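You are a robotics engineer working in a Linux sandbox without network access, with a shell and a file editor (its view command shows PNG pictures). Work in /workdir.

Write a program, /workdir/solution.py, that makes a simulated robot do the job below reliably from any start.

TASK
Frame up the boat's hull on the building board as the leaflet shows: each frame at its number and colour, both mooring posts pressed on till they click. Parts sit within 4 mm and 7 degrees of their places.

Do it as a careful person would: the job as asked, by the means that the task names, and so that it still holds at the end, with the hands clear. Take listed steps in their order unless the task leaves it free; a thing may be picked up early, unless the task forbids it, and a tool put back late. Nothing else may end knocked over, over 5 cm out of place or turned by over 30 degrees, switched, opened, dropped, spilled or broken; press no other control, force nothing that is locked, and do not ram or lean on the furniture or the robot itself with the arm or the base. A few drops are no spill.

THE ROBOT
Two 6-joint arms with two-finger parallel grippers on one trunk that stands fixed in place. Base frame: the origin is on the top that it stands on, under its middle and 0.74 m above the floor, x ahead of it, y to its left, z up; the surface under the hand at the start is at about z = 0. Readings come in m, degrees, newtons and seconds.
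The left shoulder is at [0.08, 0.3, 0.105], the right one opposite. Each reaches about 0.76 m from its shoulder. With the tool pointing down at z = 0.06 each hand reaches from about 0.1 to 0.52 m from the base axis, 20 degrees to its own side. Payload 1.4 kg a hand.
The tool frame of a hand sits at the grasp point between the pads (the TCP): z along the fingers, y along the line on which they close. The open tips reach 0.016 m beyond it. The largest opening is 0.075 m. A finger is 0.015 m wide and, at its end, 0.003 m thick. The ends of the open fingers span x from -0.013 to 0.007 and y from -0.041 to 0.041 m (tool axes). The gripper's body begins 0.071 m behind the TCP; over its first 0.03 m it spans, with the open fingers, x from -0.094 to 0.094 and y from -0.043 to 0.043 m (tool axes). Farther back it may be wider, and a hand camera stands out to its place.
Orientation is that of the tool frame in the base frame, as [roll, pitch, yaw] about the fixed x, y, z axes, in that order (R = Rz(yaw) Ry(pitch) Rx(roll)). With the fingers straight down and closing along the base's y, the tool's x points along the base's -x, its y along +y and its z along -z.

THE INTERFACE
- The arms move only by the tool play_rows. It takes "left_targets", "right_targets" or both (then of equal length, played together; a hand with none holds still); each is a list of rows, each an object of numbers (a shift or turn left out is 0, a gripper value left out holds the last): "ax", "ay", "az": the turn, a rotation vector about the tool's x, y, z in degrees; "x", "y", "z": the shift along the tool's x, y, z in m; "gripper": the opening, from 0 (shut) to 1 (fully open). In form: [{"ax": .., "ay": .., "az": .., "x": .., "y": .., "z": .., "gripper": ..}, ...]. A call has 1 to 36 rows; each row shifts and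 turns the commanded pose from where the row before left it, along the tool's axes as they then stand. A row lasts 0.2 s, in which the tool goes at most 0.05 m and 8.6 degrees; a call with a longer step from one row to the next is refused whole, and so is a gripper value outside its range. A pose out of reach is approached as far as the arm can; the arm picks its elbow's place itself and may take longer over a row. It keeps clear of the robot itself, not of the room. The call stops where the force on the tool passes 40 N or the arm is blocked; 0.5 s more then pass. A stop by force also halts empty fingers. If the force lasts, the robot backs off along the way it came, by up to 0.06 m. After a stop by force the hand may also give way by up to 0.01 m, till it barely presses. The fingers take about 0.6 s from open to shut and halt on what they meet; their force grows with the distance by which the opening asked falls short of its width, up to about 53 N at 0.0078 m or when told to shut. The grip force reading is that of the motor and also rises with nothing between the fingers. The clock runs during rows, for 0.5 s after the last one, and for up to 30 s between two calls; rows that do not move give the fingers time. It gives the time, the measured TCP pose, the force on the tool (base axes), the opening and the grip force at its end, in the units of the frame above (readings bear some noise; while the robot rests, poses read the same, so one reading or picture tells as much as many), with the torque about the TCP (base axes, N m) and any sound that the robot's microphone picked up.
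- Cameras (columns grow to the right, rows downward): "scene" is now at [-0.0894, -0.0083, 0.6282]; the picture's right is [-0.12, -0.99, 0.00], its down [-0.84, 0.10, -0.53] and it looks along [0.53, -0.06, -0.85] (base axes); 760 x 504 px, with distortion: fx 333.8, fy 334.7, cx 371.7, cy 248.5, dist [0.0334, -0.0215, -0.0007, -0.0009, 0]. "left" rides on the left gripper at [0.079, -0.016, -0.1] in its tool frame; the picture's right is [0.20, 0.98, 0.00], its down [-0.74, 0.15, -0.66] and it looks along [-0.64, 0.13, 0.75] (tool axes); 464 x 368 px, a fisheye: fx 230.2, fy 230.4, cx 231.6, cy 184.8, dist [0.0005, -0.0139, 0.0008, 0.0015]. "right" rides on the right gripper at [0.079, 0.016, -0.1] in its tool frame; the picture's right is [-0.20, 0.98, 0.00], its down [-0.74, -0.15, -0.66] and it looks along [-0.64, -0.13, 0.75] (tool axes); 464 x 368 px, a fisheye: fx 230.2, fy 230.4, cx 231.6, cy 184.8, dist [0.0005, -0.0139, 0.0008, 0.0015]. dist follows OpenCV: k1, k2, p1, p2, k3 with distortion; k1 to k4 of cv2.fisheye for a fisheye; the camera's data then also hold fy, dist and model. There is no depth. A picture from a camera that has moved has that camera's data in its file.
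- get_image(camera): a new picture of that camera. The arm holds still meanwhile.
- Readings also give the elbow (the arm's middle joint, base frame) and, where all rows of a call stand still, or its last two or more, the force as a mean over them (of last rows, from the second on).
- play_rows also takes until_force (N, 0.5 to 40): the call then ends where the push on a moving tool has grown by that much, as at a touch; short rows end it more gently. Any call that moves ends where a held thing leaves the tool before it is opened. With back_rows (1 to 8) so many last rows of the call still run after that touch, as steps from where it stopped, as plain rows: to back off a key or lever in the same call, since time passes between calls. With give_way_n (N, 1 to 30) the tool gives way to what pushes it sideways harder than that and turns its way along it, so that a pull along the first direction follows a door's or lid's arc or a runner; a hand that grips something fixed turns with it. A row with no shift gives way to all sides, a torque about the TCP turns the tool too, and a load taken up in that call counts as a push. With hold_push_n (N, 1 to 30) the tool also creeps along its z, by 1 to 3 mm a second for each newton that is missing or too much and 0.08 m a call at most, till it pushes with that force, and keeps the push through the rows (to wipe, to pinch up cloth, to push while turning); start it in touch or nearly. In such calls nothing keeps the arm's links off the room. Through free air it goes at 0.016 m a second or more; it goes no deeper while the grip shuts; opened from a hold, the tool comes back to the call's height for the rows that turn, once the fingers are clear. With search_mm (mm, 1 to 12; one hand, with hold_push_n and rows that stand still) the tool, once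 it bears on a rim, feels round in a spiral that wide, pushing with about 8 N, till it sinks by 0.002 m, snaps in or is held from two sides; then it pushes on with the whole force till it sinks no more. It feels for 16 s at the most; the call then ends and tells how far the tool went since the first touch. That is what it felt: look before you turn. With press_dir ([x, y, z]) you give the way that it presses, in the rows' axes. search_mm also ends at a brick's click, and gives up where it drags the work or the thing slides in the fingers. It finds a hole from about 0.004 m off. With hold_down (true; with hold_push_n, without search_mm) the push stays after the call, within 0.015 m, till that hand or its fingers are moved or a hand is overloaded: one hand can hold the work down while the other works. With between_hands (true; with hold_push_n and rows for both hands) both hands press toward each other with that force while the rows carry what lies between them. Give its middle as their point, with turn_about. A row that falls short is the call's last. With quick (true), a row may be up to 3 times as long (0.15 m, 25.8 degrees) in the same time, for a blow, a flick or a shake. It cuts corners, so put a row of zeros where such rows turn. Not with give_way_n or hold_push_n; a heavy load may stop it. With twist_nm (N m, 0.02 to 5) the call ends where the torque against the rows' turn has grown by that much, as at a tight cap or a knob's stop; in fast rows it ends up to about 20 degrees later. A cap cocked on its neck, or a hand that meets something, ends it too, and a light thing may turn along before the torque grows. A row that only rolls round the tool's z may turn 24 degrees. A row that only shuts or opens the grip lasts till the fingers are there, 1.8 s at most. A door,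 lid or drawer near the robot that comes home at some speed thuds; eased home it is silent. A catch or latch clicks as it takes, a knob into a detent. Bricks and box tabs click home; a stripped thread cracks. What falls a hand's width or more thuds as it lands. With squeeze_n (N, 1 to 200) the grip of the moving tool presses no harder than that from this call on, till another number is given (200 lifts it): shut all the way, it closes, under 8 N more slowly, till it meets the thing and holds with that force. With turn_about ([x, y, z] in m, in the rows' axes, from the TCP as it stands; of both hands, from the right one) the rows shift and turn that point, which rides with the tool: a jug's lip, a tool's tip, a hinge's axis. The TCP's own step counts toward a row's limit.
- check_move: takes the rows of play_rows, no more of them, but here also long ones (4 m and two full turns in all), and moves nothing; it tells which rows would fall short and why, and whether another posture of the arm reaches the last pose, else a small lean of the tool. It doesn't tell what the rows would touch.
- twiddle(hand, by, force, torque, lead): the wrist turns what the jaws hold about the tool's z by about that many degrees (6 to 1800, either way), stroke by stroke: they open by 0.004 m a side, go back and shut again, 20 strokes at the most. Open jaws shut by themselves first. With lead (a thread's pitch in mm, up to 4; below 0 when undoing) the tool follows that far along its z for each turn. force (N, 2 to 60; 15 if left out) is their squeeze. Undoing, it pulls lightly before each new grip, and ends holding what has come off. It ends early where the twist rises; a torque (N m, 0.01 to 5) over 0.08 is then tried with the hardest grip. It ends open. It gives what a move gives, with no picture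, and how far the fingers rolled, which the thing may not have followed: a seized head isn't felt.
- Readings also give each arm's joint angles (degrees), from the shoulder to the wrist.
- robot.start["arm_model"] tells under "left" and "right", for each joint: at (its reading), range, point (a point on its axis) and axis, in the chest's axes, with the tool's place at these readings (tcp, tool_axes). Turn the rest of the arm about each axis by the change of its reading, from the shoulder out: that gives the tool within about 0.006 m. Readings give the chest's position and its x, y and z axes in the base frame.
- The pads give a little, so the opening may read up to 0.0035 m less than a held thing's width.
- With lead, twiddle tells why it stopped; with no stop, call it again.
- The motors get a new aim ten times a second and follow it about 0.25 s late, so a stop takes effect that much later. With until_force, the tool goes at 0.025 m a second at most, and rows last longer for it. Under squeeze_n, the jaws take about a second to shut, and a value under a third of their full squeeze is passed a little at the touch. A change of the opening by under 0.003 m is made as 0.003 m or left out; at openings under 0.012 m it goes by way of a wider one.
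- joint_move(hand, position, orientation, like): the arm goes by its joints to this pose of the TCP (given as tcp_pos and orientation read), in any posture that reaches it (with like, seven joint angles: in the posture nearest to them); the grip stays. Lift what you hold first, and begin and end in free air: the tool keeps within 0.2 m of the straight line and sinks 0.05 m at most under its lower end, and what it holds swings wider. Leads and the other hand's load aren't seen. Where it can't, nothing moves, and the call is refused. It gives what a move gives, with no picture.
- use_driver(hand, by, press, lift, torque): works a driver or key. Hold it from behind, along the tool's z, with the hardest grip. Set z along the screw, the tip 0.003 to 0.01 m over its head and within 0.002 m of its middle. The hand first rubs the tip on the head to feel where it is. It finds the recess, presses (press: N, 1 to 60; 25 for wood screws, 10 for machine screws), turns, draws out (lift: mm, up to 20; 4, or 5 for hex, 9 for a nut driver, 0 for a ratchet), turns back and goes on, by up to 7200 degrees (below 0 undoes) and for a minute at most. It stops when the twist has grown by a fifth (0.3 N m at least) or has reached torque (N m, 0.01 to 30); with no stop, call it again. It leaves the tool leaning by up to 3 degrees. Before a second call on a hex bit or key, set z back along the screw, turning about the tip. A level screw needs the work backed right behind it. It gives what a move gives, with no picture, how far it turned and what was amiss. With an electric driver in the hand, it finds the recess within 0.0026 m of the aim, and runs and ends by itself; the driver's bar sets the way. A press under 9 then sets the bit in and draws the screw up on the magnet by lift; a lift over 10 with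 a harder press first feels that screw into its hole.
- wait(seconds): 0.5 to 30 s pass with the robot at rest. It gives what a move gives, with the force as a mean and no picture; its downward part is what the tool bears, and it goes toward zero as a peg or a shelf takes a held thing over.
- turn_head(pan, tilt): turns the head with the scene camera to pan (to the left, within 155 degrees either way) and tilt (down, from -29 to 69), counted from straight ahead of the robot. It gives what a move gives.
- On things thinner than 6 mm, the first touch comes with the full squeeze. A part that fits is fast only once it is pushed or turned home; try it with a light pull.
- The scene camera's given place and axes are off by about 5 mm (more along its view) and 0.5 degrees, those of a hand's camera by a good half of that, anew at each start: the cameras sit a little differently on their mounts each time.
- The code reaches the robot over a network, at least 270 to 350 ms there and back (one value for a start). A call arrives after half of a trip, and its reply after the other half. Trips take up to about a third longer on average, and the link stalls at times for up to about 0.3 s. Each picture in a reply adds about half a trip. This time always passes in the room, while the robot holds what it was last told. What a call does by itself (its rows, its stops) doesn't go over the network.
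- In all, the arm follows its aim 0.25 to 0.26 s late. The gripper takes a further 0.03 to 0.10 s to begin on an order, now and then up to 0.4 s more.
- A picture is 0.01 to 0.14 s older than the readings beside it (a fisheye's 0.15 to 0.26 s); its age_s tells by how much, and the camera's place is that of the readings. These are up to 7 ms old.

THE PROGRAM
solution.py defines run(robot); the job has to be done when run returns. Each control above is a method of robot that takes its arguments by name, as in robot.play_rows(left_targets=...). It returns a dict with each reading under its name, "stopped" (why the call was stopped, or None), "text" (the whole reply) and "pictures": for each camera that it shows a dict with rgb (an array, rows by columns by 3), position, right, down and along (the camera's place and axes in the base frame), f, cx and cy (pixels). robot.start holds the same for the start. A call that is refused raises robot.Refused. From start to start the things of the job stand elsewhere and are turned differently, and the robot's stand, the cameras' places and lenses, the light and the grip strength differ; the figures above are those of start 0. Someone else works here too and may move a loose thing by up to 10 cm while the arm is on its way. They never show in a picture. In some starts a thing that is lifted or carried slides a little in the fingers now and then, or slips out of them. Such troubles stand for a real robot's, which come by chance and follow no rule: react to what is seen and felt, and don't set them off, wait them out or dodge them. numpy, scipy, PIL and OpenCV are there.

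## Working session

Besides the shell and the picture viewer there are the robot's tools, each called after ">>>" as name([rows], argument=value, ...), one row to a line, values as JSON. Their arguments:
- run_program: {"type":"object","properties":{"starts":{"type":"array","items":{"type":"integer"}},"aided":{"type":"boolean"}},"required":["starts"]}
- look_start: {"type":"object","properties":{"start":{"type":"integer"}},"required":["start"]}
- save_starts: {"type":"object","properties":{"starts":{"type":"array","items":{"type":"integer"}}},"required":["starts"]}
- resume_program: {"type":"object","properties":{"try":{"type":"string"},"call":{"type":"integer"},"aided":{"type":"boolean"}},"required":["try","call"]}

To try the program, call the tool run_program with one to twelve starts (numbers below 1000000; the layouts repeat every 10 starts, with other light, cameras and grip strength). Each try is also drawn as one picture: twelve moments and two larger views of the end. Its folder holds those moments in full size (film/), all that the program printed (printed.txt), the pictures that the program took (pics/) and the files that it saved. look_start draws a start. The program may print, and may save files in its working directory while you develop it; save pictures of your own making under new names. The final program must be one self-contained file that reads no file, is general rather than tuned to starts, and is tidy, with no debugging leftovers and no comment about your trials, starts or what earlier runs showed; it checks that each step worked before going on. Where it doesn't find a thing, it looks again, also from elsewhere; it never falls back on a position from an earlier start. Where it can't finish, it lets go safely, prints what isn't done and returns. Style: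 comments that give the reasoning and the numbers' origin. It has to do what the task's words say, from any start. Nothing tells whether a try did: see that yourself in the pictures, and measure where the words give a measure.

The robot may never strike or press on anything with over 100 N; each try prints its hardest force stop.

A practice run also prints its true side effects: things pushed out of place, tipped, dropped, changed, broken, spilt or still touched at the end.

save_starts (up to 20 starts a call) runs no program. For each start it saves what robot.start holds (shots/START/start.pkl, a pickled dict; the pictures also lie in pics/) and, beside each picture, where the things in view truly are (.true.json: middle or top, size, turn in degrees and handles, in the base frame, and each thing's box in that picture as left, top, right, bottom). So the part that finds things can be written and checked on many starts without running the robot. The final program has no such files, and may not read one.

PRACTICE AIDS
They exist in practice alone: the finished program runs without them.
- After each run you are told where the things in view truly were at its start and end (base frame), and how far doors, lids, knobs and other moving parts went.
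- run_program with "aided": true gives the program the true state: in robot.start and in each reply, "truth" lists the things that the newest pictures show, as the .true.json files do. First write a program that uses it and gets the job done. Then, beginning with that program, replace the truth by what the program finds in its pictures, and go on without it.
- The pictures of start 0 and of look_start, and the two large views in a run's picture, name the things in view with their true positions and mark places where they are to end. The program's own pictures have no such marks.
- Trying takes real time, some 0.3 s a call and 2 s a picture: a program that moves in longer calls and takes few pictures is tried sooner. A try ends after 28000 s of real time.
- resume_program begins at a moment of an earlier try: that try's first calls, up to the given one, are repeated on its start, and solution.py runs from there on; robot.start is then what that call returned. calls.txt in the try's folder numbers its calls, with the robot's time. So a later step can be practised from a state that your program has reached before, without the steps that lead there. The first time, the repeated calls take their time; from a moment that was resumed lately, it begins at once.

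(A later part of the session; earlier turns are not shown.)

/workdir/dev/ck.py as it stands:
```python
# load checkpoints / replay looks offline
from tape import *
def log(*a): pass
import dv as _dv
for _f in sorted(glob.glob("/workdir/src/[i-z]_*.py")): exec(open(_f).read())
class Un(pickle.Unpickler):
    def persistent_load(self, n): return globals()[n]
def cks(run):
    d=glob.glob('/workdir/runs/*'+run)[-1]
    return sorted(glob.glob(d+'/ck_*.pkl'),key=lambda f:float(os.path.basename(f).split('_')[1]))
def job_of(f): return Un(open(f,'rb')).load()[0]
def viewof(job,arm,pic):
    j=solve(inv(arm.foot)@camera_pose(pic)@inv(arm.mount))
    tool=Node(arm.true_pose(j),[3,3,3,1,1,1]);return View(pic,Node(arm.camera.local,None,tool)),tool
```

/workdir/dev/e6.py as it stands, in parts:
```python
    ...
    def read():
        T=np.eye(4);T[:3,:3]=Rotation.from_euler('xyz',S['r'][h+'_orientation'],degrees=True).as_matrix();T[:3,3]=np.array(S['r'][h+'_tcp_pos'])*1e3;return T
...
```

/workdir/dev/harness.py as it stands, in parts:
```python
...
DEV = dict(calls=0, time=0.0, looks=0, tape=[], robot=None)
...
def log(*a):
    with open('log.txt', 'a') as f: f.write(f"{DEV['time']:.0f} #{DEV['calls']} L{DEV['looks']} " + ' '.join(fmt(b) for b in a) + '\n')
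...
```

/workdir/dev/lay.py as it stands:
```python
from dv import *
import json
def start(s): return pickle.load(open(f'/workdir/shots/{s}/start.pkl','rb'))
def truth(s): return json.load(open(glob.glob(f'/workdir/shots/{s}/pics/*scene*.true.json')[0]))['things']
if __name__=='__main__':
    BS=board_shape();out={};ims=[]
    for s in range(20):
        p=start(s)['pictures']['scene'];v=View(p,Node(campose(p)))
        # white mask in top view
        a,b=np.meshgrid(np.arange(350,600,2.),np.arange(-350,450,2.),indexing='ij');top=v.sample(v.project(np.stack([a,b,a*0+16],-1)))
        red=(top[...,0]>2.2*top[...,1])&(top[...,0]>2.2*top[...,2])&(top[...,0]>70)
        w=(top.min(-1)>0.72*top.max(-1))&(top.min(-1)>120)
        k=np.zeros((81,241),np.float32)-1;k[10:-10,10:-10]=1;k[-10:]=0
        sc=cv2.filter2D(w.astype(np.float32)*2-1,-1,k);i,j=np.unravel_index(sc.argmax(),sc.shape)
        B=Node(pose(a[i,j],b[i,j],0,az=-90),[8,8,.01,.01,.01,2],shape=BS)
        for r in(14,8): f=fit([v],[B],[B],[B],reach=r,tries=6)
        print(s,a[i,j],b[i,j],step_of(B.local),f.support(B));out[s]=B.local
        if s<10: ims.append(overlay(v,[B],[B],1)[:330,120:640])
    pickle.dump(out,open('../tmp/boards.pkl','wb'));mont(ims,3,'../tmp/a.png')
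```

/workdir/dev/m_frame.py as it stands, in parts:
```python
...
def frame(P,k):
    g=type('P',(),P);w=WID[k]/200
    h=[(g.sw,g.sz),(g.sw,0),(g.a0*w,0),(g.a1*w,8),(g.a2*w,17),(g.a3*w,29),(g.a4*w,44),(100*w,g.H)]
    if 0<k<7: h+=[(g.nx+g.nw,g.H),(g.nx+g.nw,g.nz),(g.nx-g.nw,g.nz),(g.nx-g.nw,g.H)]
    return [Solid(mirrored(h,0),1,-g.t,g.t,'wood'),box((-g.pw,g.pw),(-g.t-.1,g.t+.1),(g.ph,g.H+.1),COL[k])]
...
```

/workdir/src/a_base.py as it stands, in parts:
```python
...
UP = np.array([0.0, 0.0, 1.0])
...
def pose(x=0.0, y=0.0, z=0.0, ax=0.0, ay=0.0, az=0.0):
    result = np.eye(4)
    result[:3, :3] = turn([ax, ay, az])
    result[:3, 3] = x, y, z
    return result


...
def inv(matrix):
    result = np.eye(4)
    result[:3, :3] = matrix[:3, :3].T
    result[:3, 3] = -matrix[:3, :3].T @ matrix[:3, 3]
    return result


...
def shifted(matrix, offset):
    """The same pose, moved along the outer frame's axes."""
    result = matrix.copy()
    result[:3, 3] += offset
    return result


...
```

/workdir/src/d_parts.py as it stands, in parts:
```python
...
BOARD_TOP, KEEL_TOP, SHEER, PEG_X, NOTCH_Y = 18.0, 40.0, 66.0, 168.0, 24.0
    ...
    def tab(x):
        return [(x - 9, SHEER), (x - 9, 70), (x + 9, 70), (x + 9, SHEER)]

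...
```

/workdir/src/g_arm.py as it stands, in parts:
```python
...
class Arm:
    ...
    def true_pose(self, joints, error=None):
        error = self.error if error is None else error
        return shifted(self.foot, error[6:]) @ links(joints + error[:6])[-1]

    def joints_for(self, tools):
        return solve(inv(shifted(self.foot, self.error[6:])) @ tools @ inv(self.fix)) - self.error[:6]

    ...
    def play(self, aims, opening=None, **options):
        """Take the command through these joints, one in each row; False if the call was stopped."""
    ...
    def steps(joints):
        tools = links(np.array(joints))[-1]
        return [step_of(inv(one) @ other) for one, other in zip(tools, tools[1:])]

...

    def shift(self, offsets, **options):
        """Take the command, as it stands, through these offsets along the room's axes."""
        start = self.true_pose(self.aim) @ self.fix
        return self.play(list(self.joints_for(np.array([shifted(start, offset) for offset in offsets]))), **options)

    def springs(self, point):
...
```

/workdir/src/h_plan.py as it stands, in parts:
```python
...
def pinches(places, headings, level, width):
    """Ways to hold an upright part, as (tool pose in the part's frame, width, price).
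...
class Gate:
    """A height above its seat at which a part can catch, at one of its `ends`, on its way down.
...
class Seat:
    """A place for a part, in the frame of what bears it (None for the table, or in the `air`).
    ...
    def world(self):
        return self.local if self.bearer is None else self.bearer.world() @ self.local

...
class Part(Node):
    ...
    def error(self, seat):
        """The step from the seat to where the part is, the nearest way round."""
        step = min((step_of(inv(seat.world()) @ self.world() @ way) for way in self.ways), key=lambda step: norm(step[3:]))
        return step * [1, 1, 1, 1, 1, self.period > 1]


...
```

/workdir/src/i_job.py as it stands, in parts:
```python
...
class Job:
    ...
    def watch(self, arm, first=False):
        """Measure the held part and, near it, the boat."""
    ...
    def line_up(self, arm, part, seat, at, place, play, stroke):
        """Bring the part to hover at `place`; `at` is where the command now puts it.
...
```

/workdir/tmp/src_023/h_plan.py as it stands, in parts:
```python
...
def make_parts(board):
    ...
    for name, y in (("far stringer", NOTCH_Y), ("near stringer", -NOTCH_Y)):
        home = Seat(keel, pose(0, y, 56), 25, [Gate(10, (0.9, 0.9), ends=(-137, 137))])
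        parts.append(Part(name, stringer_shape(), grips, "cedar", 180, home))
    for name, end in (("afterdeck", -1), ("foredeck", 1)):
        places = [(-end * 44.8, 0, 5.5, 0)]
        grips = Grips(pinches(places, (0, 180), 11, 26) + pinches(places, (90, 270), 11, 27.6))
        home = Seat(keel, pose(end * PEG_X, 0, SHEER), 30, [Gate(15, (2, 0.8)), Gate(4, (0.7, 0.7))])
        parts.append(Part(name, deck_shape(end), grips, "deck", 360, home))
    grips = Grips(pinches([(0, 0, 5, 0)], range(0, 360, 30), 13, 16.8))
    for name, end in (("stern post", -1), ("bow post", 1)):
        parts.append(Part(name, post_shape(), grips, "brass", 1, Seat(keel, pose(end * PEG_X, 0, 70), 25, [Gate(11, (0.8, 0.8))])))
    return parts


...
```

```bash
cd /workdir && cat src/h_plan.py
```

```text
# ---------------------------------------------------------------- parts, grips and seats

def pinches(places, headings, level, width):
    """Ways to hold an upright part, as (tool pose in the part's frame, width, price).

    A place is (x, y, the height that no finger may pass, price); the pads are to meet the part at height `level`."""
    rows = []
    for (x, y, floor, price), heading, pitch in itertools.product(places, headings, range(-15, 61, 5)):
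        rise = 5.6 * abs(np.sin(pitch * DEG))  # half the tip's width
        ahead = max(level - floor - rise, 0) * np.tan(pitch * DEG) * 0.6
        tip = pose(x, y, floor + rise, az=heading) @ pose(ahead) @ pointing(0, pitch)
        rows.append((tip @ inv(TIP), width, price + (max(pitch - 25, -pitch, 0) / 15) ** 2))
    return rows


def clamps(points, axis, width, depths):
    """Ways to hold a fallen part from any side, closing along one of its axes with the tips so far past a point."""
    closing = (pose(az=-90), np.eye(4), pose(ax=90))[axis]
    return [(pose(*point) @ closing @ pose(ay=angle) @ pose(z=depth, az=flip) @ inv(TIP), width, 4 / depth)
            for point, depth, angle, flip in itertools.product(points, depths, range(0, 360, 10), (0, 180))]


class Grips:
    def __init__(self, rows):
        self.poses, self.widths, self.prices = map(np.array, zip(*rows))


class Gate:
    """A height above its seat at which a part can catch, at one of its `ends`, on its way down.

    It is to pass so far `aside` in x and y; the `play` in x and y is 0 where that way does not matter."""

    def __init__(self, height, play, aside=(0, 0), ends=(0,)):
        self.height, self.play, self.ends = height, np.array(play, float), np.array(ends)
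        self.place = np.append(aside, height).astype(float)

    def level(self, error):
        """The height of the part's highest end."""
        return error[2] + (-self.ends * error[4] * DEG).max()

    def hover(self, tilt):
        """Where the part's lowest end is a good 2 mm above the gate, even when it is 0.3 degrees off."""
        return self.place + UP * (2 + (self.ends * tilt * DEG).max() + np.ptp(self.ends) / 200)


class Seat:
    """A place for a part, in the frame of what bears it (None for the table, or in the `air`).

    The part is clear of its neighbours `rise` above the place, and goes in with this `tilt` about y."""

    def __init__(self, bearer, local, rise, gates=(), tilt=0.0, air=False):
        self.bearer, self.local, self.rise, self.gates, self.tilt, self.air = bearer, local, rise, gates, tilt, air

    def world(self):
        return self.local if self.bearer is None else self.bearer.world() @ self.local

    def passes(self):
        """Offsets, in the room, at which the hand needs room on its way in and out."""
        offsets = [0 * UP, 10 * UP] + ([gate.place + 8 * UP for gate in self.gates] or [20 * UP])
        offsets = np.array(offsets + [np.append(offsets[2][:2], max(self.rise, LOOK_HEIGHT))])
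        return offsets * UP + offsets * (1 - UP) @ self.world()[:3, :3].T


class Part(Node):
    """A loose part; it looks the same after a turn by `period` (1 for a round one), and so in all its `ways`.

    The `grips` can put it into one of its `homes`, the `rescues` only get it off the table, where it
    can lie on one of its `faces` (given as turns)."""

    def __init__(self, name, shape, paint, period, homes, grips, rescues=(), faces=()):
        super().__init__(np.eye(4), on_table(1, 1), None, shape)
        self.name, self.paint, self.period, self.homes = name, paint, period, homes
        self.middle, self.faces = shape.corners.mean(0), [np.eye(4)] + [pose(0, 0, 0, *face) for face in faces]
        turns = [pose(az=yaw) for yaw in range(0, 360, max(period, 30))]
        if len(shape.solids) == 1 and shape.solids[0].is_box:  # a plain bar has no top or bottom
            turns += [one @ pose(ax=180) for one in turns]
        self.ways = np.array([pose(*self.middle) @ one @ pose(*-self.middle) for one in turns])
        self.grips, self.rescues = Grips(grips), Grips(grips + [row for row in rescues if self.spares(*row[:2])])
        self.seat, self.done = None, False

    def spares(self, hold, width):
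        """Whether the open hand keeps clear of the part."""
        balls = hand_balls(1, width + 2 * OPEN_GAP)
        return (self.shape.distance(apply(hold, balls[:, :3]), balls[:, 3] + 4) > balls[:, 3] + 3).all()

    def rest_in(self, seat, doubt):
        self.seat, self.parent = seat, seat.bearer
        self.expect(seat.local, doubt)

    def error(self, seat):
        """The step from the seat to where the part is, the nearest way round."""
        step = min((step_of(inv(seat.world()) @ self.world() @ way) for way in self.ways), key=lambda step: norm(step[3:]))
        return step * [1, 1, 1, 1, 1, self.period > 1]


def make_parts(board):
    """The parts in the leaflet's order."""
    # The keel passes the blocks well clear of the stern stop, then slides back to it and dips its bow behind the bow stop.
    gates = [Gate(22, (0, 1.2), (12, 0), (-165, 160)), Gate(9, (1.5, 0), (-1.5, 0), (180,))]
    keel = Part("keel", keel_shape(), "ply", 360, [Seat(board, pose(z=BOARD_TOP), 50, gates, 0.6)],
                pinches([(x, 0, 16, (x / 50) ** 2) for x in range(-120, 121, 40)], (0, 180), 28, 6),
                clamps([(x, 0, 20) for x in (-40, 0, 40)], 2, 40, (2, 6)), [(90, 0, 0), (-90, 0, 0)])
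    parts = [keel]
    for k, x in enumerate(STATIONS):
        homes = [Seat(keel, pose(x, 0, 6, az=yaw), 70, [Gate(34, (1.2, 2.5)), Gate(14, (0, 1.1))]) for yaw in (0, 180)]
        side = SECTIONS[k][-2] - 10
        parts.append(Part(f"frame {k + 1}", frame_shape(k), "ply", 180, homes,
                          pinches([(0, y, 38, (y / 10) ** 2) for y in (-14, -7, 0, 7, 14)], (90,), 48, 4),
                          clamps([(0, 11, 30), (0, -11, 30)], 2, 60, (1, 5))
                          + clamps([(0, side, 42), (0, 12, 10)], 0, 4, (6,)), [(0, 90, 0)]))
    for name, paint, x, side in (("servo bed", "navy", -40, 26), ("motor bed", "copper", 0, 32), ("ballast saddle", "lead", 40, 24)):
        # A bed goes in between the frames on the robot's side of the keel, since the arms barely reach that high over it.
        homes = [Seat(keel, pose(x, 0, 28, az=90 - 90 * sign), 50, [Gate(38, (1.2, 0), (0, -13 * sign)), Gate(12, (0, 1))])
                 for sign in (1, -1)]
        places = [(x, 0, side - depth, (x / 5) ** 2 + price) for x in (-3, 0, 3, 6) for depth, price in ((12, 0), (8.5, 2))]
        parts.append(Part(name, bed_shape(paint), paint, 180, homes, pinches(places, (0,), side - 5, 36),
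                          clamps([(0, 0, 16)], 1, 36, (4,)) + clamps([(0, 0, 16)], 0, 33, (4,)),
                          [(90, 0, 0), (0, 90, 0), (180, 0, 0)]))
    # The camera cannot see a held stringer's far end.  So the near end goes in first and is set against
    # the end frame; the far end then drops in by itself.
    gates = [Gate(10, (2, 0.9), (-2.5, 0), (0, 37)), Gate(0, (1, 0), (0.3, 0))]
    homes = [Seat(keel, pose(0, y, 56, az=yaw) @ pose(100), 25, gates, 3) for y in (NOTCH_Y, -NOTCH_Y) for yaw in (0, 180)]
    for name in ("first stringer", "second stringer"):
        parts.append(Part(name, stringer_shape(), "cedar", 180, homes, pinches([(-20, 0, -1, 0), (20, 0, -1, 2)], (0, 180), 5, 8),
                          clamps([(-100, 0, 5)], 2, 10, (3,)) + clamps([(-100, 0, 5)], 1, 8, (4,)), [(90, 0, 0)]))
    for name, end in (("afterdeck", -1), ("foredeck", 1)):
        places = [(-end * 44.8, 0, 5.5, 0)]
        homes = [Seat(keel, pose(end * PEG_X, 0, SHEER), 30, [Gate(17, (2, 0.8)), Gate(4.3, (0.7, 0.7))])]
        parts.append(Part(name, deck_shape(end), "deck", 360, homes,
                          pinches(places, (0, 180), 11, 26) + pinches(places, (90, 270), 11, 27.6)))
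    homes = [Seat(keel, pose(x, 0, 70, az=yaw), 25, [Gate(13, (0.7, 0.7))]) for x in (-PEG_X, PEG_X) for yaw in range(0, 360, 30)]
    for name in ("first post", "second post"):
        parts.append(Part(name, post_shape(), "brass", 1, homes, pinches([(0, 0, 5, 0)], (0,), 13, 16.8), (), [(0, 90, 0)]))
    return parts


# ---------------------------------------------------------------- planning

OPEN_GAP, RELEASE_GAP = 5.0, 2.5  # between each finger and the part, before taking it and after letting go
LOOK_HEIGHT = 40.0
STOP_PRICE = 7.0
Move = collections.namedtuple("Move", "price arm way hold width seat")


def outward(tools):
    """The way in which open fingers come off what lies between them: upward if they can, else straight back."""
    closing = tools[..., :3, 1]
    return unit(np.where(np.abs(closing[..., 2:]) < 0.85, UP - closing * closing[..., 2:], -tools[..., :3, 2]))


def cheapest(moves):
    return min((move for move in moves if move and np.isfinite(move.price)), key=lambda move: move.price, default=None)


class Planner:
    """Finds a part's next move by pricing every arm, grip and seat."""

    def __init__(self, room, arms, part, homes):
        self.room, self.arms, self.part, self.homes = room, arms, part, homes
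        self.ends = {arm: self.strain(arm, homes, part.grips, RELEASE_GAP) for arm in arms}

    def strain(self, arm, seats, grips, gap, chosen=True):
        """For each seat and each grip, the price of the hand's lack of room there.

        8 mm of room are plenty; near a joint's limit, a degree counts as a millimetre."""
        tools = np.array([seat.world() @ pose(ay=seat.tilt) for seat in seats])[:, None] @ grips.poses
        passes = np.stack([seat.passes() for seat in seats], 1)[:, :, None]
        stack = np.repeat(tools[None], len(passes), 0)
        stack[..., :3, 3] += passes * (1 - UP) + passes[..., 2:] * outward(tools)
        joints = arm.joints_for(stack)
        ease = np.minimum(leeway(joints).min(0) - 2, 8.0) * chosen
        stretched = ((36 - joints[:-1, ..., 2].min(0)).clip(0) / 5) ** 2  # a nearly straight elbow is hard to steer
        for width, there in itertools.product(set(grips.widths), joints):
            some = (ease > 0) & (grips.widths == width)
            if some.any():
                gaps = self.room.clearance(arm, there[some], width + 2 * gap, without=[self.part], floor=-2, enough=8)
                ease[some] = np.minimum(ease[some], gaps)
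        return np.where(ease > 0, (8 - ease) ** 2 / 8 + 3 / (ease + 0.2).clip(0.2) + stretched, np.inf)

    def takes(self, arm, places, grips, chosen=True):
        """Prices by place, way and grip; a place is a pose and how far the part has to rise from it."""
        seats = [Seat(None, place @ way, rise) for place, rise in places for way in self.part.ways]
        return self.strain(arm, seats, grips, OPEN_GAP, chosen).reshape(len(places), len(self.part.ways), -1) + grips.prices

    def onward(self, arm, stops):
        """The price of bringing the part home from each of the stops."""
        end = self.ends[arm].min(0)
        return (self.takes(arm, [(stop.world(), stop.rise) for stop in stops], self.part.grips, np.isfinite(end)) + end).min((1, 2))

    def starts(self, grips):
        holders = [arm for arm in self.arms if arm.held is self.part]
        return {arm: self.takes(arm, [(self.part.world(), self.part.seat.rise)], grips)[0] for arm in self.arms if arm not in holders}

    def move(self, arm, grips, start, seats, ends):
        prices = start.min(0) + ends
        seat, grip = np.unravel_index(prices.argmin(), prices.shape)
        return Move(prices.min(), arm, self.part.ways[start[:, grip].argmin()], grips.poses[grip], grips.widths[grip], seats[seat])

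    def home(self):
        grips = self.part.grips
        return cheapest(self.move(arm, grips, start, self.homes, self.ends[arm]) for arm, start in self.starts(grips).items())

    def to_stop(self, stops, grips, onward=None):
        """The best move to one of the stops; unless given, the price of going home from there counts too."""
        if not stops:
            return None
        if onward is None:
            onward = np.min([self.onward(arm, stops) for arm in self.arms], 0)
        moves = []
        for arm, start in self.starts(grips).items():
            ends = self.strain(arm, stops, grips, RELEASE_GAP, np.isfinite(start.min(0) + onward[:, None]))
            moves.append(self.move(arm, grips, start, stops, ends + onward[:, None] + STOP_PRICE))
        return cheapest(moves)

    def to_other_hand(self):
        """The best way to hold the part up, upright, so that the other hand can take it home."""
        grips, moves = self.part.rescues, []
        stops = [Seat(None, pose(x, y, z, az=yaw) @ pose(*-self.part.middle), 10, air=True)
                 for x, y, z, yaw in itertools.product((260, 330), (-70, 0, 70), (170, 230), range(0, 360, 30))]
        for arm, start in self.starts(grips).items():
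            (other,) = set(self.arms) - {arm}
            onward = self.onward(other, stops)
            ends = self.strain(arm, stops, grips, RELEASE_GAP, np.isfinite(start.min(0) + onward[:, None]))
            for _ in range(25):  # the giving hand is in the way, so the best grips are priced again with it
                move = self.move(arm, grips, start, stops, ends + onward[:, None])
                if not np.isfinite(move.price):
                    break
                hand = hand_bodies(Node(move.seat.world() @ move.hold), move.width)
                self.room.bodies += hand
                more = self.onward(other, [move.seat])[0] - onward[stops.index(move.seat)]
                del self.room.bodies[-len(hand):]
                moves.append(move._replace(price=move.price + more + 2 * STOP_PRICE))
                ends[:, (grips.poses == move.hold).all((1, 2))] = np.inf
        return cheapest(moves)


def route(room, arm, goal, opening):
    """Joints from here to the goal, with the shoulder raising the hand over what lies between."""
    load = None
    if arm.held:
        load = apply(inv(arm.tool.world()) @ arm.held.world(), arm.held.shape.points[::12])
    ways = np.linspace(arm.aim, goal, 3 + int(np.abs(goal - arm.aim).max() / 6))
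    lifts = np.arange(0, 64, 3.0)
    grid = ways[:, None] - lifts[:, None] * np.eye(6)[1]
    # Nothing that may have been overlooked on the table is higher than 70 mm.
    gaps = room.clearance(arm, grid.reshape(-1, 6), opening, load, [arm.held], floor=70).reshape(len(ways), -1)
    wanted = np.minimum(gaps.max(1, keepdims=True) - 1, 25)
    needed = lifts[(gaps >= wanted).argmax(1)]
    needed = np.max([np.roll(np.pad(needed, 1, "edge"), shift)[1:-1] for shift in (-1, 0, 1)], 0)
    needed = np.minimum(np.maximum.accumulate(needed), np.maximum.accumulate(needed[::-1])[::-1])
    return [*(ways - needed[:, None] * np.eye(6)[1]), goal]
```

```bash
cd /workdir && cat src/i_job.py
```

```text
# ---------------------------------------------------------------- the job

# Where to try, in units of the play, when a part catches although it seems to be lined up.
ASIDES = 1.3 * np.array([(0, 0), (0, 1), (0, -1), (1, 0), (-1, 0), (1, 1), (-1, -1), (1, -1), (-1, 1), (0, 2), (0, -2), (2, 0), (-2, 0)])


class Job:
    def __init__(self, robot):
        self.robot, self.room = robot, Room()
        self.arms = [Arm(robot, side) for side in ("left", "right")]
        self.board = Node(np.eye(4), shape=board_shape())
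        self.stand = Node(np.eye(4), shape=stand_shape())
        self.racks = [Node(np.eye(4), shape=rack_shape()) for _ in range(2)]
        self.slots = [Seat(rack, pose(k * RACK_PITCH, 0, 10), 66) for rack in self.racks for k in range(4)]
        self.parts, self.last, self.mishaps, self.heel = make_parts(self.board), None, 0, 0.0
        self.steps = [self.parts[first:last] for first, last in ((0, 1), (1, 9), (9, 12), (12, 14), (14, 16), (16, 18))]
        (self.keel,), self.frames, self.beds, self.stringers, _, self.posts = self.steps

    # ---- getting about

    def park(self, arm, posture=PARKED):
        """Fold the arm and swing it aside; only there does it stretch out, if at all."""
        parked, posture = (joints * [arm.sign, 1, 1, 1, 1, 1] for joints in (PARKED, posture))
        path = []
        if arm.aim[0] * arm.sign < PARKED[0] - 5:
            path = route(self.room, arm, np.append(np.clip(arm.aim[0], -50, 50), PARKED[1:]), arm.opening) + [parked]
        if path or np.abs(arm.aim - posture).max() > 3:
            arm.play(arm.paced(path + [posture], 48))

    def travel(self, arm, goal, opening=None):
        """Go by a safe way to a true tool pose."""
        for other in self.arms:
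            if other is not arm and not other.held:
                self.park(other)
        arm.fix, arm.fresh, arm.lag, arm.glides = np.eye(4), True, np.zeros(6), 0
        arm.note(arm.reply)
        joints = arm.joints_for(goal)
        if arm.aim[0] * arm.sign > PARKED[0] - 5:
            self.park(arm)
            arm.play(arm.paced([np.append(arm.sign * 50, PARKED[1:])], 48))
        path = route(self.room, arm, joints, max(arm.opening, opening or 0))
        if not arm.play(arm.paced(path, 32 if arm.held else 42, 1), opening):
            raise Mishap(f"the {arm.side} arm was stopped on its way ({arm.reply['stopped']})")

    # ---- the overview

    def overview(self, pan=0):
        for arm in self.arms:
            self.park(arm, OUT_OF_SIGHT)
        self.robot.turn_head(pan=pan, tilt=52)
        picture = self.robot.get_image(camera="scene")["pictures"]["scene"]
        return Search(View(picture, Node(camera_pose(picture))))

    def survey(self):
        """Find the board, the stand and the racks with all that is in them."""
        search = self.overview()
        score = search.locate(self.board, [self.board], "white")
        search.claim([self.board])
        self.keel.rest_in(Seat(self.stand, pose(-8.5, 0, 8), 24), on_table(1.5, 0.3))
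        for stringer, (x, y) in zip(self.stringers, ((102.9, -39), (96.9, -79))):
            stringer.rest_in(Seat(self.stand, pose(x, y, 18), 15), on_table(2, 0.7))
        bodies = [self.stand, self.keel] + self.stringers
        scores = [score, search.locate(self.stand, bodies, "wood", count=4)]
        search.claim(bodies)
        blank = Shape(self.frames[1].shape.solids[:1])
        for rack in self.racks:
            bodies = [rack] + [Node(slot.local, None, rack, blank) for slot in self.slots[:4]]
            scores.append(search.locate(rack, bodies, "wood", 180, 4))
            search.claim(bodies)
        # Which frame is in which slot shows in the coloured patch at its top.
        patch = np.stack(np.meshgrid([-1.0, 1], [-6, -2, 2, 6], [55, 59]), -1).reshape(-1, 3)
        seen = np.array([search.colour_at(apply(slot.world(), patch)) for slot in self.slots])
        misfit = seen - PAINT_LOG[[PAINT_INDEX[colour] for colour in COLOURS]][:, None]
        misfit = (hue_of(misfit) ** 2).sum(-1) + 0.5 * misfit.mean(-1) ** 2
        for frame, slot in zip(self.frames, linear_sum_assignment(misfit)[1]):
            frame.rest_in(self.slots[slot], [0.4, 1.5, 0.1, 0.5, 2, 0.5])
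        self.room.bodies = [self.board, self.stand, *self.racks, self.keel, *self.frames, *self.stringers]
        log("survey", np.round(scores, 2), linear_sum_assignment(misfit)[1] , step_of(self.board.local))
        self.find_loose(Search(search.view))

    def find_loose(self, search):
        """Find the parts that lie on the bare table, and map what else is there."""
        loose = [part for part in self.parts if part.seat is None or part.seat.bearer is None]
        self.room.bodies = [body for body in self.room.bodies if body not in loose]
        search.claim(self.room.bodies)
        for part in sorted(loose, key=lambda part: -np.ptp(part.shape.corners, axis=0).max()):
            part.parent = part.seat = None
            score = search.locate(part, [part], part.paint, part.period, 6)
            log("found", part.name, round(score, 2), step_of(part.local)[[0, 1, 5]])
            if score > 0.55:
                part.rest_in(Seat(None, part.local, 15), on_table(2, 3))
                search.claim([part])
                self.room.bodies.append(part)
        self.room.set_clutter(search.clutter())

    # ---- close looks

    def look(self, arm, targets, loose):
        """Fit the tool's pose and those of the `loose` nodes to a new picture of the hand's camera."""
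        view = arm.picture()
        return fit([view], targets, self.room.bodies + arm.fingers, [arm.tool] + loose)

    def boat(self):
        return [body for body in self.room.bodies if self.board in body.chain()]

    def calibrate(self, arm):
        """Learn where the camera sits from the fingers, and the joints' offsets from the board."""
        for k, (x, heading, pitch) in enumerate(((-40, 0, 35), (-110, 25, 25), (0, -55, 30))):
            tool = self.board.world() @ pose(arm.sign * x, -25, 110 - 10 * k, az=90) @ pointing(arm.sign * heading, pitch)
            tool = max((shifted(tool, [-back, 0, 0]) for back in range(0, 90, 10)),
                       key=lambda tool: min(leeway(arm.joints_for(tool)), 8))
            self.travel(arm, tool, (75, 45, 20)[k])
            view = arm.picture()
            bodies = self.room.bodies + arm.shells
            if k == 0:
                fit([view], arm.shells, bodies, [arm.camera])
            result = fit([view], [self.board], self.room.bodies + arm.fingers, [arm.tool], tries=8)
            result = fit([view], [self.board] + arm.shells, bodies, [arm.tool, arm.camera], 5)
            log("calibrate", arm.side, result.support(self.board), result.support(*arm.shells))
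            if result.support(self.board)[0] > 0.6:
                arm.learn(result)
                arm.camera.expect(arm.camera.local, result.spread(arm.camera) + np.diag([0.1] * 3 + [0.001] * 3))
            log("   ", arm.error, step_of(inv(arm.mount) @ arm.camera.local))

    def sight(self, arm, part, first):
        """Measure a part that is not in this hand."""
        root = part.chain()[-1]
        family = [body for body in self.room.bodies if root in body.chain()]
        upright = root.local[2, 2] > 0.999 and not part.seat.air
        if root is not self.board:
            shift, yaw = (6, 6 if root is part else 2.5) if first else (1, 1)
            root.expect(root.local, on_table(shift, yaw) if upright else [3 if first else 1] * 6)
        free = list(dict.fromkeys(node for node in (arm.tool, root, part) if node is not self.board))
        view, trials = arm.picture(), []
        starts = [node.local for node in free]
        for yaw in (0, 90) if first and upright and part in self.beds and part is root else (0,):  # a bed is all but square
            for node, start in zip(free, starts):
                node.local = start
            part.expect(part.local @ pose(az=yaw)) if yaw else None
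            result = fit([view], family, self.room.bodies + arm.fingers, free)
            trials.append((merit(result.sets, free) / max(len(result.which), 1), result, [node.local for node in free]))
            log("      sight", part.name, trials[-1][0], result.support(part), result.support(*family), step_of(inv(root.prior) @ root.local), step_of(inv(part.prior) @ part.local))
        _, result, poses = max(trials, key=lambda trial: trial[0])
        for node, found in zip(free, poses):
            node.local = found
        share, count = result.support(part)
        if share < 0.5 or count < 12:
            part.seat = None
            raise Mishap(f"the {part.name} is not where it was seen")
        arm.learn(result)

    def watch(self, arm, first=False):
        """Measure the held part and, near it, the boat."""
        part = arm.held
        loose = [arm.palm] + [other for other in [self.keel] + self.frames * (part not in self.frames) if other.done]
        result = self.look(arm, self.boat() + [part], loose)
        log("      watch", result.support(part), result.support(*self.boat()), "tool", step_of(inv(arm.tool.prior) @ arm.tool.local), "palm", step_of(arm.palm.local))
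        arm.learn(result)
        if first:  # lower down, the boat may hide the part
            arm.palm.expect(arm.palm.local)

    # ---- handling

    def take(self, part, move):
        arm, hold = move.arm, move.hold

        def over(height):
            tool = part.world() @ hold
            return shifted(tool, outward(tool) * height)

        part.expect(part.local @ move.way)
        self.travel(arm, over(LOOK_HEIGHT), move.width + 2 * OPEN_GAP)
        expected = part.world()
        self.sight(arm, part, True)
        if norm(turn_of(inv(expected) @ part.world())) > 30:
            return False
        offsets, out = apply(part.world(), part.shape.points) - (over(0) @ TIP)[:3, 3], outward(over(0))
        above = 8 + (offsets @ out)[np.linalg.norm(np.cross(offsets, out), axis=1) < move.width / 2 + 18].max()
        for _ in range(3):
            arm.glide(over(above))
            self.sight(arm, part, False)
            off = (inv(over(above) @ TIP) @ arm.tool.world() @ TIP)[:3, 3]
            log("  over", off)
            if norm(off) < 1.8:
                break
        if not arm.play(arm.line(over(0), 6), until_force=18):
            raise Mishap(f"the fingers met something on the way to the {part.name}")
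        off = step_of(inv(over(0)) @ arm.tool.world())
        arm.grip(0)
        log("closed", arm.opening, "off", off)
        if not -4 < arm.opening - move.width < 3 or arm.opening < 1.5:
            arm.grip(move.width + 2 * OPEN_GAP)
            raise Mishap(f"the fingers did not close on the {part.name} as they should")
        # The pads centre the part and square it up; the rest stays as it was seen.
        arm.palm.expect(np.eye(4), [1.2, 0.4, 1.2, 0.8, 1.5, 0.6])
        part.parent, arm.held = arm.palm, part
        part.expect(inv(hold @ pose(off[0], 0, off[2], 0, off[4], 0)))
        rise, part.seat = part.seat.rise, None
        for giver in self.arms:
            if giver is not arm and giver.held:
                self.let_go(giver, 60)
        if not arm.play(arm.line(pose(z=rise) @ arm.tool.world(), 10)):
            raise Mishap(f"the {part.name} did not come free")
        return True

    def let_go(self, arm, distance):
        self.room.bodies = [body for body in self.room.bodies if body.parent is not arm.tool]
        arm.held = None
        arm.grip(arm.opening + 2 * RELEASE_GAP + 3)
        arm.play(arm.line(shifted(arm.tool.world(), outward(arm.tool.world()) * distance), 12, 1))

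    def line_up(self, arm, part, seat, at, place, play, stroke):
        """Bring the part to hover at `place`; `at` is where the command now puts it.

        A stroke up and down frees the joints, and they then follow a correction to about 0.4 mm."""
        for _ in range(4):
            off = self.unrocked(part, seat) - place
            if (np.abs(off[:2]) < 0.7 * play)[play > 0].all() and -1.3 < off[2] < 3:
                break
            heights = np.array([0.6, 1, 1, 0.7, 0.45, 0.25, 0.1, 0, 0]) * stroke
            arm.shift((place - at + np.outer(heights, UP)) @ seat.world()[:3, :3].T)
            self.watch(arm)
            at = place + (self.unrocked(part, seat) - place).clip(-4, 4) * [0.8, 0.8, 0.6] * np.append(play > 0, True)
            log("  peck", part.error(seat) - np.append(place, [0, seat.tilt, 0]), self.unrocked(part, seat) - place)
        return at

    def unrocked(self, part, seat):
        """The part's offset from where the seat would be, were the boat not rocked by the touch."""
        if seat.bearer is not self.keel:
            return part.error(seat)[:3]
        resting = self.keel.world() @ pose(ax=self.heel - turn_of(self.keel.local)[0])
        return part.error(Seat(None, resting @ seat.local, 0))[:3]

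    def lower(self, arm, part, seat, catches):
        """Take the part down through its gates; where it catches, lift it and try a little aside."""
        at, index = part.error(seat)[:3], 0
        for _ in range(10):
            gate = seat.gates[index]
            asides = list(dict.fromkeys(map(tuple, ASIDES * gate.play)))
            place = gate.hover(seat.tilt) + np.append(asides[max(catches[index] - 1, 0) % len(asides)], 0)
            stroke = min(seat.gates[index - 1].height - 4 - place[2], 10) if index else 10
            at = self.line_up(arm, part, seat, at, place, gate.play, stroke)
            if self.askew(part, seat) > 2.5:
                return False
            way = np.linspace(place, np.append(place[:2], gate.height - 5), 5)
            arm.shift((way - at)[int(norm(place - at) < 0.3):] @ seat.world()[:3, :3].T)
            at = way[-1]
            log("  gate", gate.height, part.error(seat))
            if gate.height and (gate.level(part.error(seat)) > gate.height - 3 or gate.ends.any()):
                self.watch(arm)
            if gate.height and gate.level(part.error(seat)) > gate.height - 1.8:
                log("  STUCK", part.error(seat))
                index = np.argmin([abs(other.height - other.level(part.error(seat))) for other in seat.gates[:index + 1]])
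                catches[index] += 1
            elif gate is seat.gates[-1]:
                way = np.linspace(at, at * [1, 1, 0] - 4 * UP, 3 + int(abs(at[2]) / 3))[1:]
                arm.shift((way - at) @ seat.world()[:3, :3].T)
                return True
            else:
                index += 1
        return False

    @staticmethod
    def askew(part, seat):
        """How far the part is turned from the way it should go in; 1 is just tolerable."""
        turned = part.error(seat)[3:] - [0, seat.tilt, 0]
        swing = np.abs(np.cross(turned * DEG, part.shape.corners)).max(0)
        return max(*(swing / [1.2, 1.2, 2.2 + seat.tilt]), norm(turned) / 1.5)

    def click(self, arm, part, seat):
        """Press a post down till it clicks."""
        change, give = arm.springs(part.world()[:3, 3])
        start = arm.aim
        for push in range(3, 34, 3):
            arm.play([start - change @ UP * (push - 1.5), start - change @ UP * push])
            log("  press", push, part.error(seat), arm.reply[arm.side + "_force"])
            if "heard" in arm.reply["text"] or arm.reply["stopped"] or push > 14:
                break
        arm.play(arm.paced([start], 6))

    def insert(self, arm, part, seat):
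        hover, catches = seat.gates[0].hover(seat.tilt) + 2 * UP, [0] * len(seat.gates)
        self.travel(arm, self.carrying(arm, seat, np.append(hover[:2], seat.rise)))
        for _ in range(4):
            self.watch(arm, True)
            for _ in range(5):
                arm.glide(self.carrying(arm, seat, hover))
                self.watch(arm)
                log("  hover", part.error(seat) - np.append(hover, [0, seat.tilt, 0]))
                if norm(part.error(seat)[:2] - hover[:2]) < 3 and self.askew(part, seat) < 1:
                    break
            self.heel = turn_of(self.keel.local)[0]
            if self.lower(arm, part, seat, catches):
                return
            arm.shift(np.outer(np.arange(4, max(hover[2] + 16 - part.error(seat)[2], 9), 4), UP))
        raise Mishap(f"the {part.name} does not go in")

    @staticmethod
    def carrying(arm, seat, offset):
        """The tool pose that holds the part so far from a seat."""
        return seat.world() @ pose(*offset, ay=seat.tilt) @ inv(arm.held.world()) @ arm.tool.world()

    def put(self, arm, part, seat):
        if seat.air:
            self.travel(arm, self.carrying(arm, seat, 0 * UP))
            part.rest_in(seat, [3] * 6)
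            self.room.bodies += hand_bodies(arm.tool, arm.opening)
            return
        if seat.gates:
            self.insert(arm, part, seat)
            if part in self.posts:
                self.click(arm, part, seat)
            log("  down", part.error(seat))
        else:
            self.travel(arm, pose(z=seat.rise) @ self.carrying(arm, seat, 0 * UP))
            arm.play(arm.line(pose(z=-6) @ self.carrying(arm, seat, 0 * UP), 4))
        arm.shift([2 * UP, 4 * UP])
        part.rest_in(seat, [0.7, 1, 3, 1.5, 1.5, 1] if seat.gates else on_table(2, 3))
        self.let_go(arm, 35)
        if part in self.beds and seat.gates:  # the frames hide a bed from where the hand now is
            self.travel(arm, self.viewpoint(arm, seat.world()[:3, 3]))
        self.sight(arm, part, False)
        log("RESULT", part.name, part.error(seat))
        if seat.gates and not self.seated(part, seat):
            part.rest_in(Seat(seat.bearer, part.local, seat.rise), [1] * 6)
            raise Mishap(f"the {part.name} does not sit right")
        if seat.gates:
            part.expect(seat.local, [0.4, 0.4, 0.2, 0.5, 0.1, 0.15] if part is self.keel else [0.3, 0.2, 0.2, 0.3, 0.6, 1.5])
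        part.done = seat in part.homes

    @staticmethod
    def seated(part, seat):
        """The task allows 4 mm and 7 degrees; a part that has caught is, at one end, as high as that gate."""
        error, ends = part.error(seat), part.shape.corners * [1, 0, 1]
        off = apply(pose(*error), ends) - ends
        lowest = min(gate.height for gate in seat.gates if gate.height)
        return norm(off.mean(0)[:2]) < 3.5 and off[:, 2].max() < min(0.6 * lowest, 5) and norm(error[3:]) < 6.5

    def viewpoint(self, arm, place):
        """A tool pose that looks at a place on the boat from the robot's side."""
        tool = pose(*place + 60 * UP, az=yaw_of(self.board.world()) + 90) @ pose(-20) @ pointing(0, 30)
        return max((tool @ pose(back, 0, 0) for back in range(0, 90, 10)), key=lambda tool: min(leeway(arm.joints_for(tool)), 8))

    # ---- deciding

    def vacant(self, part, seats):
        middles = [apply(other.seat.world(), other.middle) for other in self.parts
                   if other is not part and other.seat and other.paint == part.paint and other is not self.keel]
        return [seat for seat in seats if all(norm(apply(seat.world(), part.middle) - middle) > 8 for middle in middles)]

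    def table_stops(self, part, face, count=3):
        """Roomy places near the table's middle for the part to lie on one of its faces, at eight turns."""
        lying = pose(z=-apply(face, part.shape.corners - part.middle)[:, 2].min()) @ face @ pose(*-part.middle)
        places = np.array(list(itertools.product(range(170, 400, 15), range(-180, 181, 15), [0])), float)
        seats = []
        for yaw in range(0, 360, 45):
            outline = apply(pose(az=yaw) @ lying, part.shape.points[::len(part.shape.points) // 30])
            points = (places[:, None] + outline).reshape(-1, 3)
            gaps = self.room.distance(points, np.full(len(points), 50.0), [part]).reshape(len(places), -1).min(1)
            rating = np.where(gaps > 10, gaps - np.hypot(places[:, 0] - 300, places[:, 1]) / 10, -np.inf)
            for _ in range(count):
                best = places[rating.argmax()]
                seats += [Seat(None, pose(*best, az=yaw) @ lying, 20)] * int(np.isfinite(rating.max()))
                rating[np.linalg.norm(places - best, axis=1) < 50] = -np.inf
        return seats

    def plan(self, part):
        """Home if one grip serves both ends; else by way of a stop, or of the other hand."""
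        planner = Planner(self.room, self.arms, part, self.vacant(part, part.homes))
        move = planner.home()
        if move and move.price < STOP_PRICE + 4:
            return move
        if part in self.frames:
            stops = self.vacant(part, [seat for frame in self.frames if frame is not part for seat in frame.homes])
        else:
            stops = [] if part is self.keel else self.table_stops(part, part.faces[0])
        return cheapest([move, planner.to_stop(stops, part.grips)])

    def choose(self, parts):
        """The next move.  A part that is on its way goes on; otherwise the hardest goes first, while there is room."""
        moves = [(part, self.plan(part)) for part in parts if part.seat and self.vacant(part, part.homes)]
        return max((entry for entry in moves if entry[1]), key=lambda entry: entry[1].price + 100 * (entry[0] is self.last), default=None)

    def build(self):
        if not self.room.bodies:
            self.survey()
            for arm in self.arms:
                self.calibrate(arm)
        for group in self.steps:
            while not all(part.done for part in group):
                checkpoint(self)
                if any(part.seat is None for part in group):
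                    self.find_loose(self.overview())
                part, move = self.choose([part for part in group if not part.done])
                self.last = part
                log("PLAN", part.name, move.arm.side, "home" if move.seat in part.homes else "stop", round(np.arccos(-move.hold[2, 2]) / DEG), apply(move.hold, [0, 0, 10]), move.price)
                try:
                    if self.take(part, move):
                        self.put(move.arm, part, move.seat)
                except Mishap as mishap:
                    log("MISHAP", mishap)
                    self.mishaps += 1
                    if move.arm.held or self.mishaps > 4 or part.seat is None and part.parent is not None:
                        raise
        for arm in self.arms:
            self.park(arm)
```

```bash
cd /workdir && cp -r src tmp/src_025 && python3 - <<'E'
import re
p='src/h_plan.py'; s=open(p).read()
s=s.replace('''    It is to pass so far `aside` in x and y; the `play` in x and y is 0 where that way does not matter."""

    def __init__(self, height, play, aside=(0, 0), ends=(0,)):
        self.height, self.play, self.ends = height, np.array(play, float), np.array(ends)
''','''    It is to pass so far `aside` in x and y; the `play` in x and y is 0 where that way does not matter.
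    A `tight` gate is narrower than the arm can hit, and is found by feel."""

    def __init__(self, height, play, aside=(0, 0), ends=(0,), tight=False):
        self.height, self.play, self.ends, self.tight = height, np.array(play, float), np.array(ends), tight
''')
s=s.replace('''[Gate(17, (2, 0.8)), Gate(4.3, (0.7, 0.7))])]''','''[Gate(17, (2, 0.8), (2.5 * end, 0)),
                                                          Gate(4.3, (0, 0), (2.5 * end, 0), tight=True)], 4 * end)]''')
s=s.replace('''homes = [Seat(keel, pose(x, 0, 70, az=yaw), 25, [Gate(13, (0.7, 0.7))]) for x in (-PEG_X, PEG_X) for yaw in range(0, 360, 30)]''',
'''gates = [Gate(13, (1.4, 1), (2.5, 0), tight=True)]
    homes = [Seat(keel, pose(x, 0, 70, az=yaw), 25, gates, 8) for x in (-PEG_X, PEG_X) for yaw in (0, 180)]''')
s=s.replace('''pinches([(0, 0, 5, 0)], (0,), 13, 16.8)''','''pinches([(0, 0, 5, 0)], range(0, 360, 30), 13, 16.8)''')
open(p,'w').write(s)
p='src/g_arm.py'; s=open(p).read()
s=s.replace('''    def shift(self, offsets, **options):
        """Take the command, as it stands, through these offsets along the room's axes."""
        start = self.true_pose(self.aim) @ self.fix
        return self.play(list(self.joints_for(np.array([shifted(start, offset) for offset in offsets]))), **options)
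''','''    def nudge(self, motions):
        """Take the command, as it stands, through these motions of the room's frame."""
        return self.play(list(self.joints_for(np.array(motions) @ self.true_pose(self.aim) @ self.fix)))

    def shift(self, offsets):
        return self.nudge([pose(*offset) for offset in offsets])
''')
open(p,'w').write(s)
p='src/i_job.py'; s=open(p).read()
s=s.replace('''            at = self.line_up(arm, part, seat, at, place, gate.play, stroke)
            if self.askew(part, seat) > 2.5:
                return False
''','''            if gate.play.any():
                at = self.line_up(arm, part, seat, at, place, gate.play, stroke)
                if self.askew(part, seat) > 2.5:
                    return False
            if gate.tight:
                catches[index] += 1
                return self.draw_on(arm, part, seat, at, place, gate.height)
''')
s=s.replace('''    @staticmethod
    def askew(''','''    def draw_on(self, arm, part, seat, at, place, height, sway=1.5):
        """Feel a hole onto its peg or tab.

        Tilted and set down off centre, the part has the peg's edge in its hole.  Drawn along the keel, it is
        led by the hole's rim till the hole's wall meets the peg; the boat rocks to suit.  Then it is set upright."""
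        down = np.linspace([*place, seat.tilt], [*place[:2], height - 3.5, seat.tilt], 5)
        along = np.linspace(down[-1], [-4.5 * np.sign(seat.tilt), place[1], height - 5, seat.tilt], 17)
        along[:, 1] += sway * np.sin(np.arange(17) * np.pi / 4)
        upright = np.linspace(along[-1], [0, place[1], height - 8, 0], 8)
        way = [seat.world() @ pose(x, y, z, ay=tilt) for x, y, z, tilt in [(*at, seat.tilt), *down, *along, *upright[1:]]]
        if DEV.get("split"):
            arm.nudge(way[1:6] @ inv(way[0])); self.watch(arm); log("  touch", part.error(seat))
            arm.nudge(way[6:23] @ inv(way[5])); self.watch(arm); log("  drawn", part.error(seat))
            arm.nudge(way[23:] @ inv(way[22]))
        else:
            arm.nudge(way[1:] @ inv(way[0]))
        self.watch(arm)
        log("  upright", part.error(seat), arm.reply[arm.side + "_force"])
        if part.error(seat)[2] > height - 2 or DEV.get("dry"):
            return False
        if height > 8:
            arm.shift(np.outer(np.arange(2, height - 4, 2), -UP))
        return True

    @staticmethod
    def askew(''')
open(p,'w').write(s)
E
cat > dev/hook_tilt.py <<'E'

# experiment: the tilted way into a tight fit
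_insert = Job.insert; _draw = Job.draw_on
def insert(self, arm, part, seat):
    if part in self.posts or part in self.steps[4]:
        trials = [(0, 1.5), (0, 0), (1.2, 1.5), (-1.2, 1.5)] if part in self.posts else [(0, 1.5), (0, 3), (0, 1.5), (0, 3)]
        DEV['dry'] = DEV['split'] = True
        def draw(self, arm, part, seat, at, place, height):
            dy, sway = trials.pop(0); log(' TRIAL', part.name, dy, sway, part.error(seat))
            place = place * [1, 0, 1] + [0, dy, 0] if part in self.posts else place
            return _draw(self, arm, part, seat, at, place, height, sway)
        Job.draw_on = draw
        _lower = Job.lower
        Job.lower = lambda self, arm, part, seat, catches: _lower(self, arm, part, seat, [0] * len(catches))
        try: _insert(self, arm, part, seat)
        except Mishap as m: log(' (dry)', m)
        Job.lower = _lower
        Job.draw_on = _draw; DEV['dry'] = DEV['split'] = False
    return _insert(self, arm, part, seat)
Job.insert = insert
E
./mk.sh dev/hook_tilt.py && cat dev/dry.py dev/pl.sh lg.sh; ls runs/023_start14/*.pkl
```

```text
# load a checkpoint as the harness does and plan the next move (no robot)
import sys, pickle, os; sys.path.insert(0,'/workdir'); os.chdir('/workdir/tmp')
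import solution as S
job,_,_=S.Un(open(sys.argv[1],'rb')).load(); job=S.refresh(job)
for g in job.steps:
    todo=[p for p in g if not p.done]
    if todo:
        part,m=job.choose(todo); print(part.name,m.arm.side,m.price); break
cd /workdir/dev; python3 p4.py "$1" 0 1 2 3 4 > ../tmp/p1.txt 2>&1 & python3 p4.py "$1" 5 6 7 8 9 > ../tmp/p2.txt 2>&1; wait; cat ../tmp/p1.txt ../tmp/p2.txt
#!/bin/bash
# lg.sh RUN [maxindent] [from-regex] : compact log
d=$(ls -d /workdir/runs/*$1 | tail -1); n=${2:-4}
awk -v n=$n -v f="${3:-.}" '$0~f{on=1} on&&/^[0-9]+ #/{s=$0; sub(/^[0-9]+ #[0-9]+ L[0-9]+ /,"",s); match(s,/^ */); if (RLENGTH<=n && s!~/^CHECKP/) {if (RLENGTH==0) print; else print $3 s}}' $d/log.txt | sed 's/-0\.0\b/0/g; s/\b0\.0\b/0/g; s/  */ /g' | cut -c1-${W:-170}
runs/023_start14/ck_1017.4_-548_5427_1966_4685_-33_1107.pkl
runs/023_start14/ck_785.9_-521_5386_1957_4867_-970_1177.pkl
runs/023_start14/ck_819.1_-521_5386_1958_3039_-63_656.pkl
runs/023_start14/ck_895.1_4682_480_1031_-549_-5376_1972.pkl
runs/023_start14/ck_961.7_-546_5429_1965_4695_-428_1067.pkl
runs/023_start14/tape.pkl
```

```bash
cd /workdir && time bash dev/pl.sh "[4,5]" && python3 dev/dry.py /workdir/runs/023_start14/ck_1017.4_-548_5427_1966_4685_-33_1107.pkl
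```

```text
0 [434. -51.] 2s fored:r1/p25e81 after:l1/p25e56 secon:l2/p35e67 first:l5/p45e7
1 [492.   2.] 1s after:l1/p30e66 fored:r1/p25e57 first:l2/p25e56
2 [494.  10.] 1s fored:r1/p25e54 after:l1/p25e58 secon:l2/p25e57 first:l5/p45e13
3 [501.   7.] 1s fored:r3/p45e48 after:l1/p25e55 first:l2/p25e53
4 [490.  -2.] 2s fored:r1/p30e67 after:l1/p25e57 secon:l2/p25e56 first:l5/p45e5
5 [498.   4.] 2s fored:r1/p30e63 after:l1/p25e55 secon:l2/p25e54 first:l6/p45e0
6 [444. -53.] 2s fored:r1/p25e78 after:l1/p25e52 secon:l2/p35e64 first:l7/p45e0
7 [431. -49.] 2s fored:r1/p25e82 after:l1/p25e57 first:l2/p35e68 secon:l4/p45e13
8 [452. 161.] 1s fored:r1/p30e35 after:l1/p25e83 first:l2/p25e25 secon:l2/p25e72
9 [487.   4.] 1s fored:r1/p25e58 after:l1/p25e59 secon:l2/p25e58 first:l4/p45e16
first stringer right 0.812291058029228
real	0m15.691s
user	0m28.390s
sys	0m0.371s
```

```bash
cd /workdir && cat dev/p4.py
```

```text
# offline planner run on the ten layouts (survey cached)
from ck import *
from sv import L11
from lay import start
import time
class R: pass
def mkjob(s):
    r=R();r.start=start(s);job=Job(r);f=f'../tmp/sv{s}.pkl'
    p=L11(s)[3]['pic'];job.overview=lambda pan=0:Search(View(p,Node(campose(p))))
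    if not os.path.exists(f):
        job.survey()
        pickle.dump(([b.local for b in [job.board,job.stand]+job.racks],[(q.local,None if q.seat is None else job.slots.index(q.seat) if q in job.frames else -1,None if q.seat is None else (q.seat.local,q.seat.rise)) for q in job.parts],job.room.gaps),open(f,'wb'))
        return mkjob(s)
    B,P,job.room.gaps=pickle.load(open(f,'rb'))
    for b,l in zip([job.board,job.stand]+job.racks,B): b.local=l
    job.room.bodies=[job.board,job.stand]+job.racks
    for q,(l,k,st) in zip(job.parts,P):
        if k is None: continue
        q.rest_in(job.slots[k] if k>=0 else Seat(job.stand if q is job.keel or q in job.stringers else None,*st),on_table(1,1));job.room.bodies.append(q)
    return job
if __name__=='__main__':
  groups=eval(sys.argv[1])
  for s in map(int,sys.argv[2:]):
    job=mkjob(s);t0=time.time();out=[]
    for g,group in enumerate(job.steps):
        while True:
            todo=[p for p in group if not p.done and p.seat]
            if not todo: break
            if g not in groups:
                for p in todo: p.rest_in(job.vacant(p,p.homes)[0],on_table(1,1));p.done=True
                continue
            m=job.choose(todo)
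            if m is None:
                out.append('NONE:'+','.join(p.name for p in todo))
                for p in todo: p.rest_in(job.vacant(p,p.homes)[0],on_table(1,1));p.done=True
                continue
            part,m=m;job.last=part;arm,seat=m.arm,m.seat
            q=arm.joints_for(seat.world()@m.hold);pit=np.arccos(-(seat.world()@m.hold)[2,2])/DEG
            out.append(f"{part.name.replace('frame ','f')[:5]}:{arm.side[0]}{'' if seat in part.homes else '>'}{m.price:.0f}/p{pit:.0f}e{q[2]:.0f}")
            part.rest_in(seat,on_table(1,1));part.done=seat in part.homes
    print(s,step_of(job.board.local)[:2].round(),f'{time.time()-t0:.0f}s',' '.join(out),flush=True)
```

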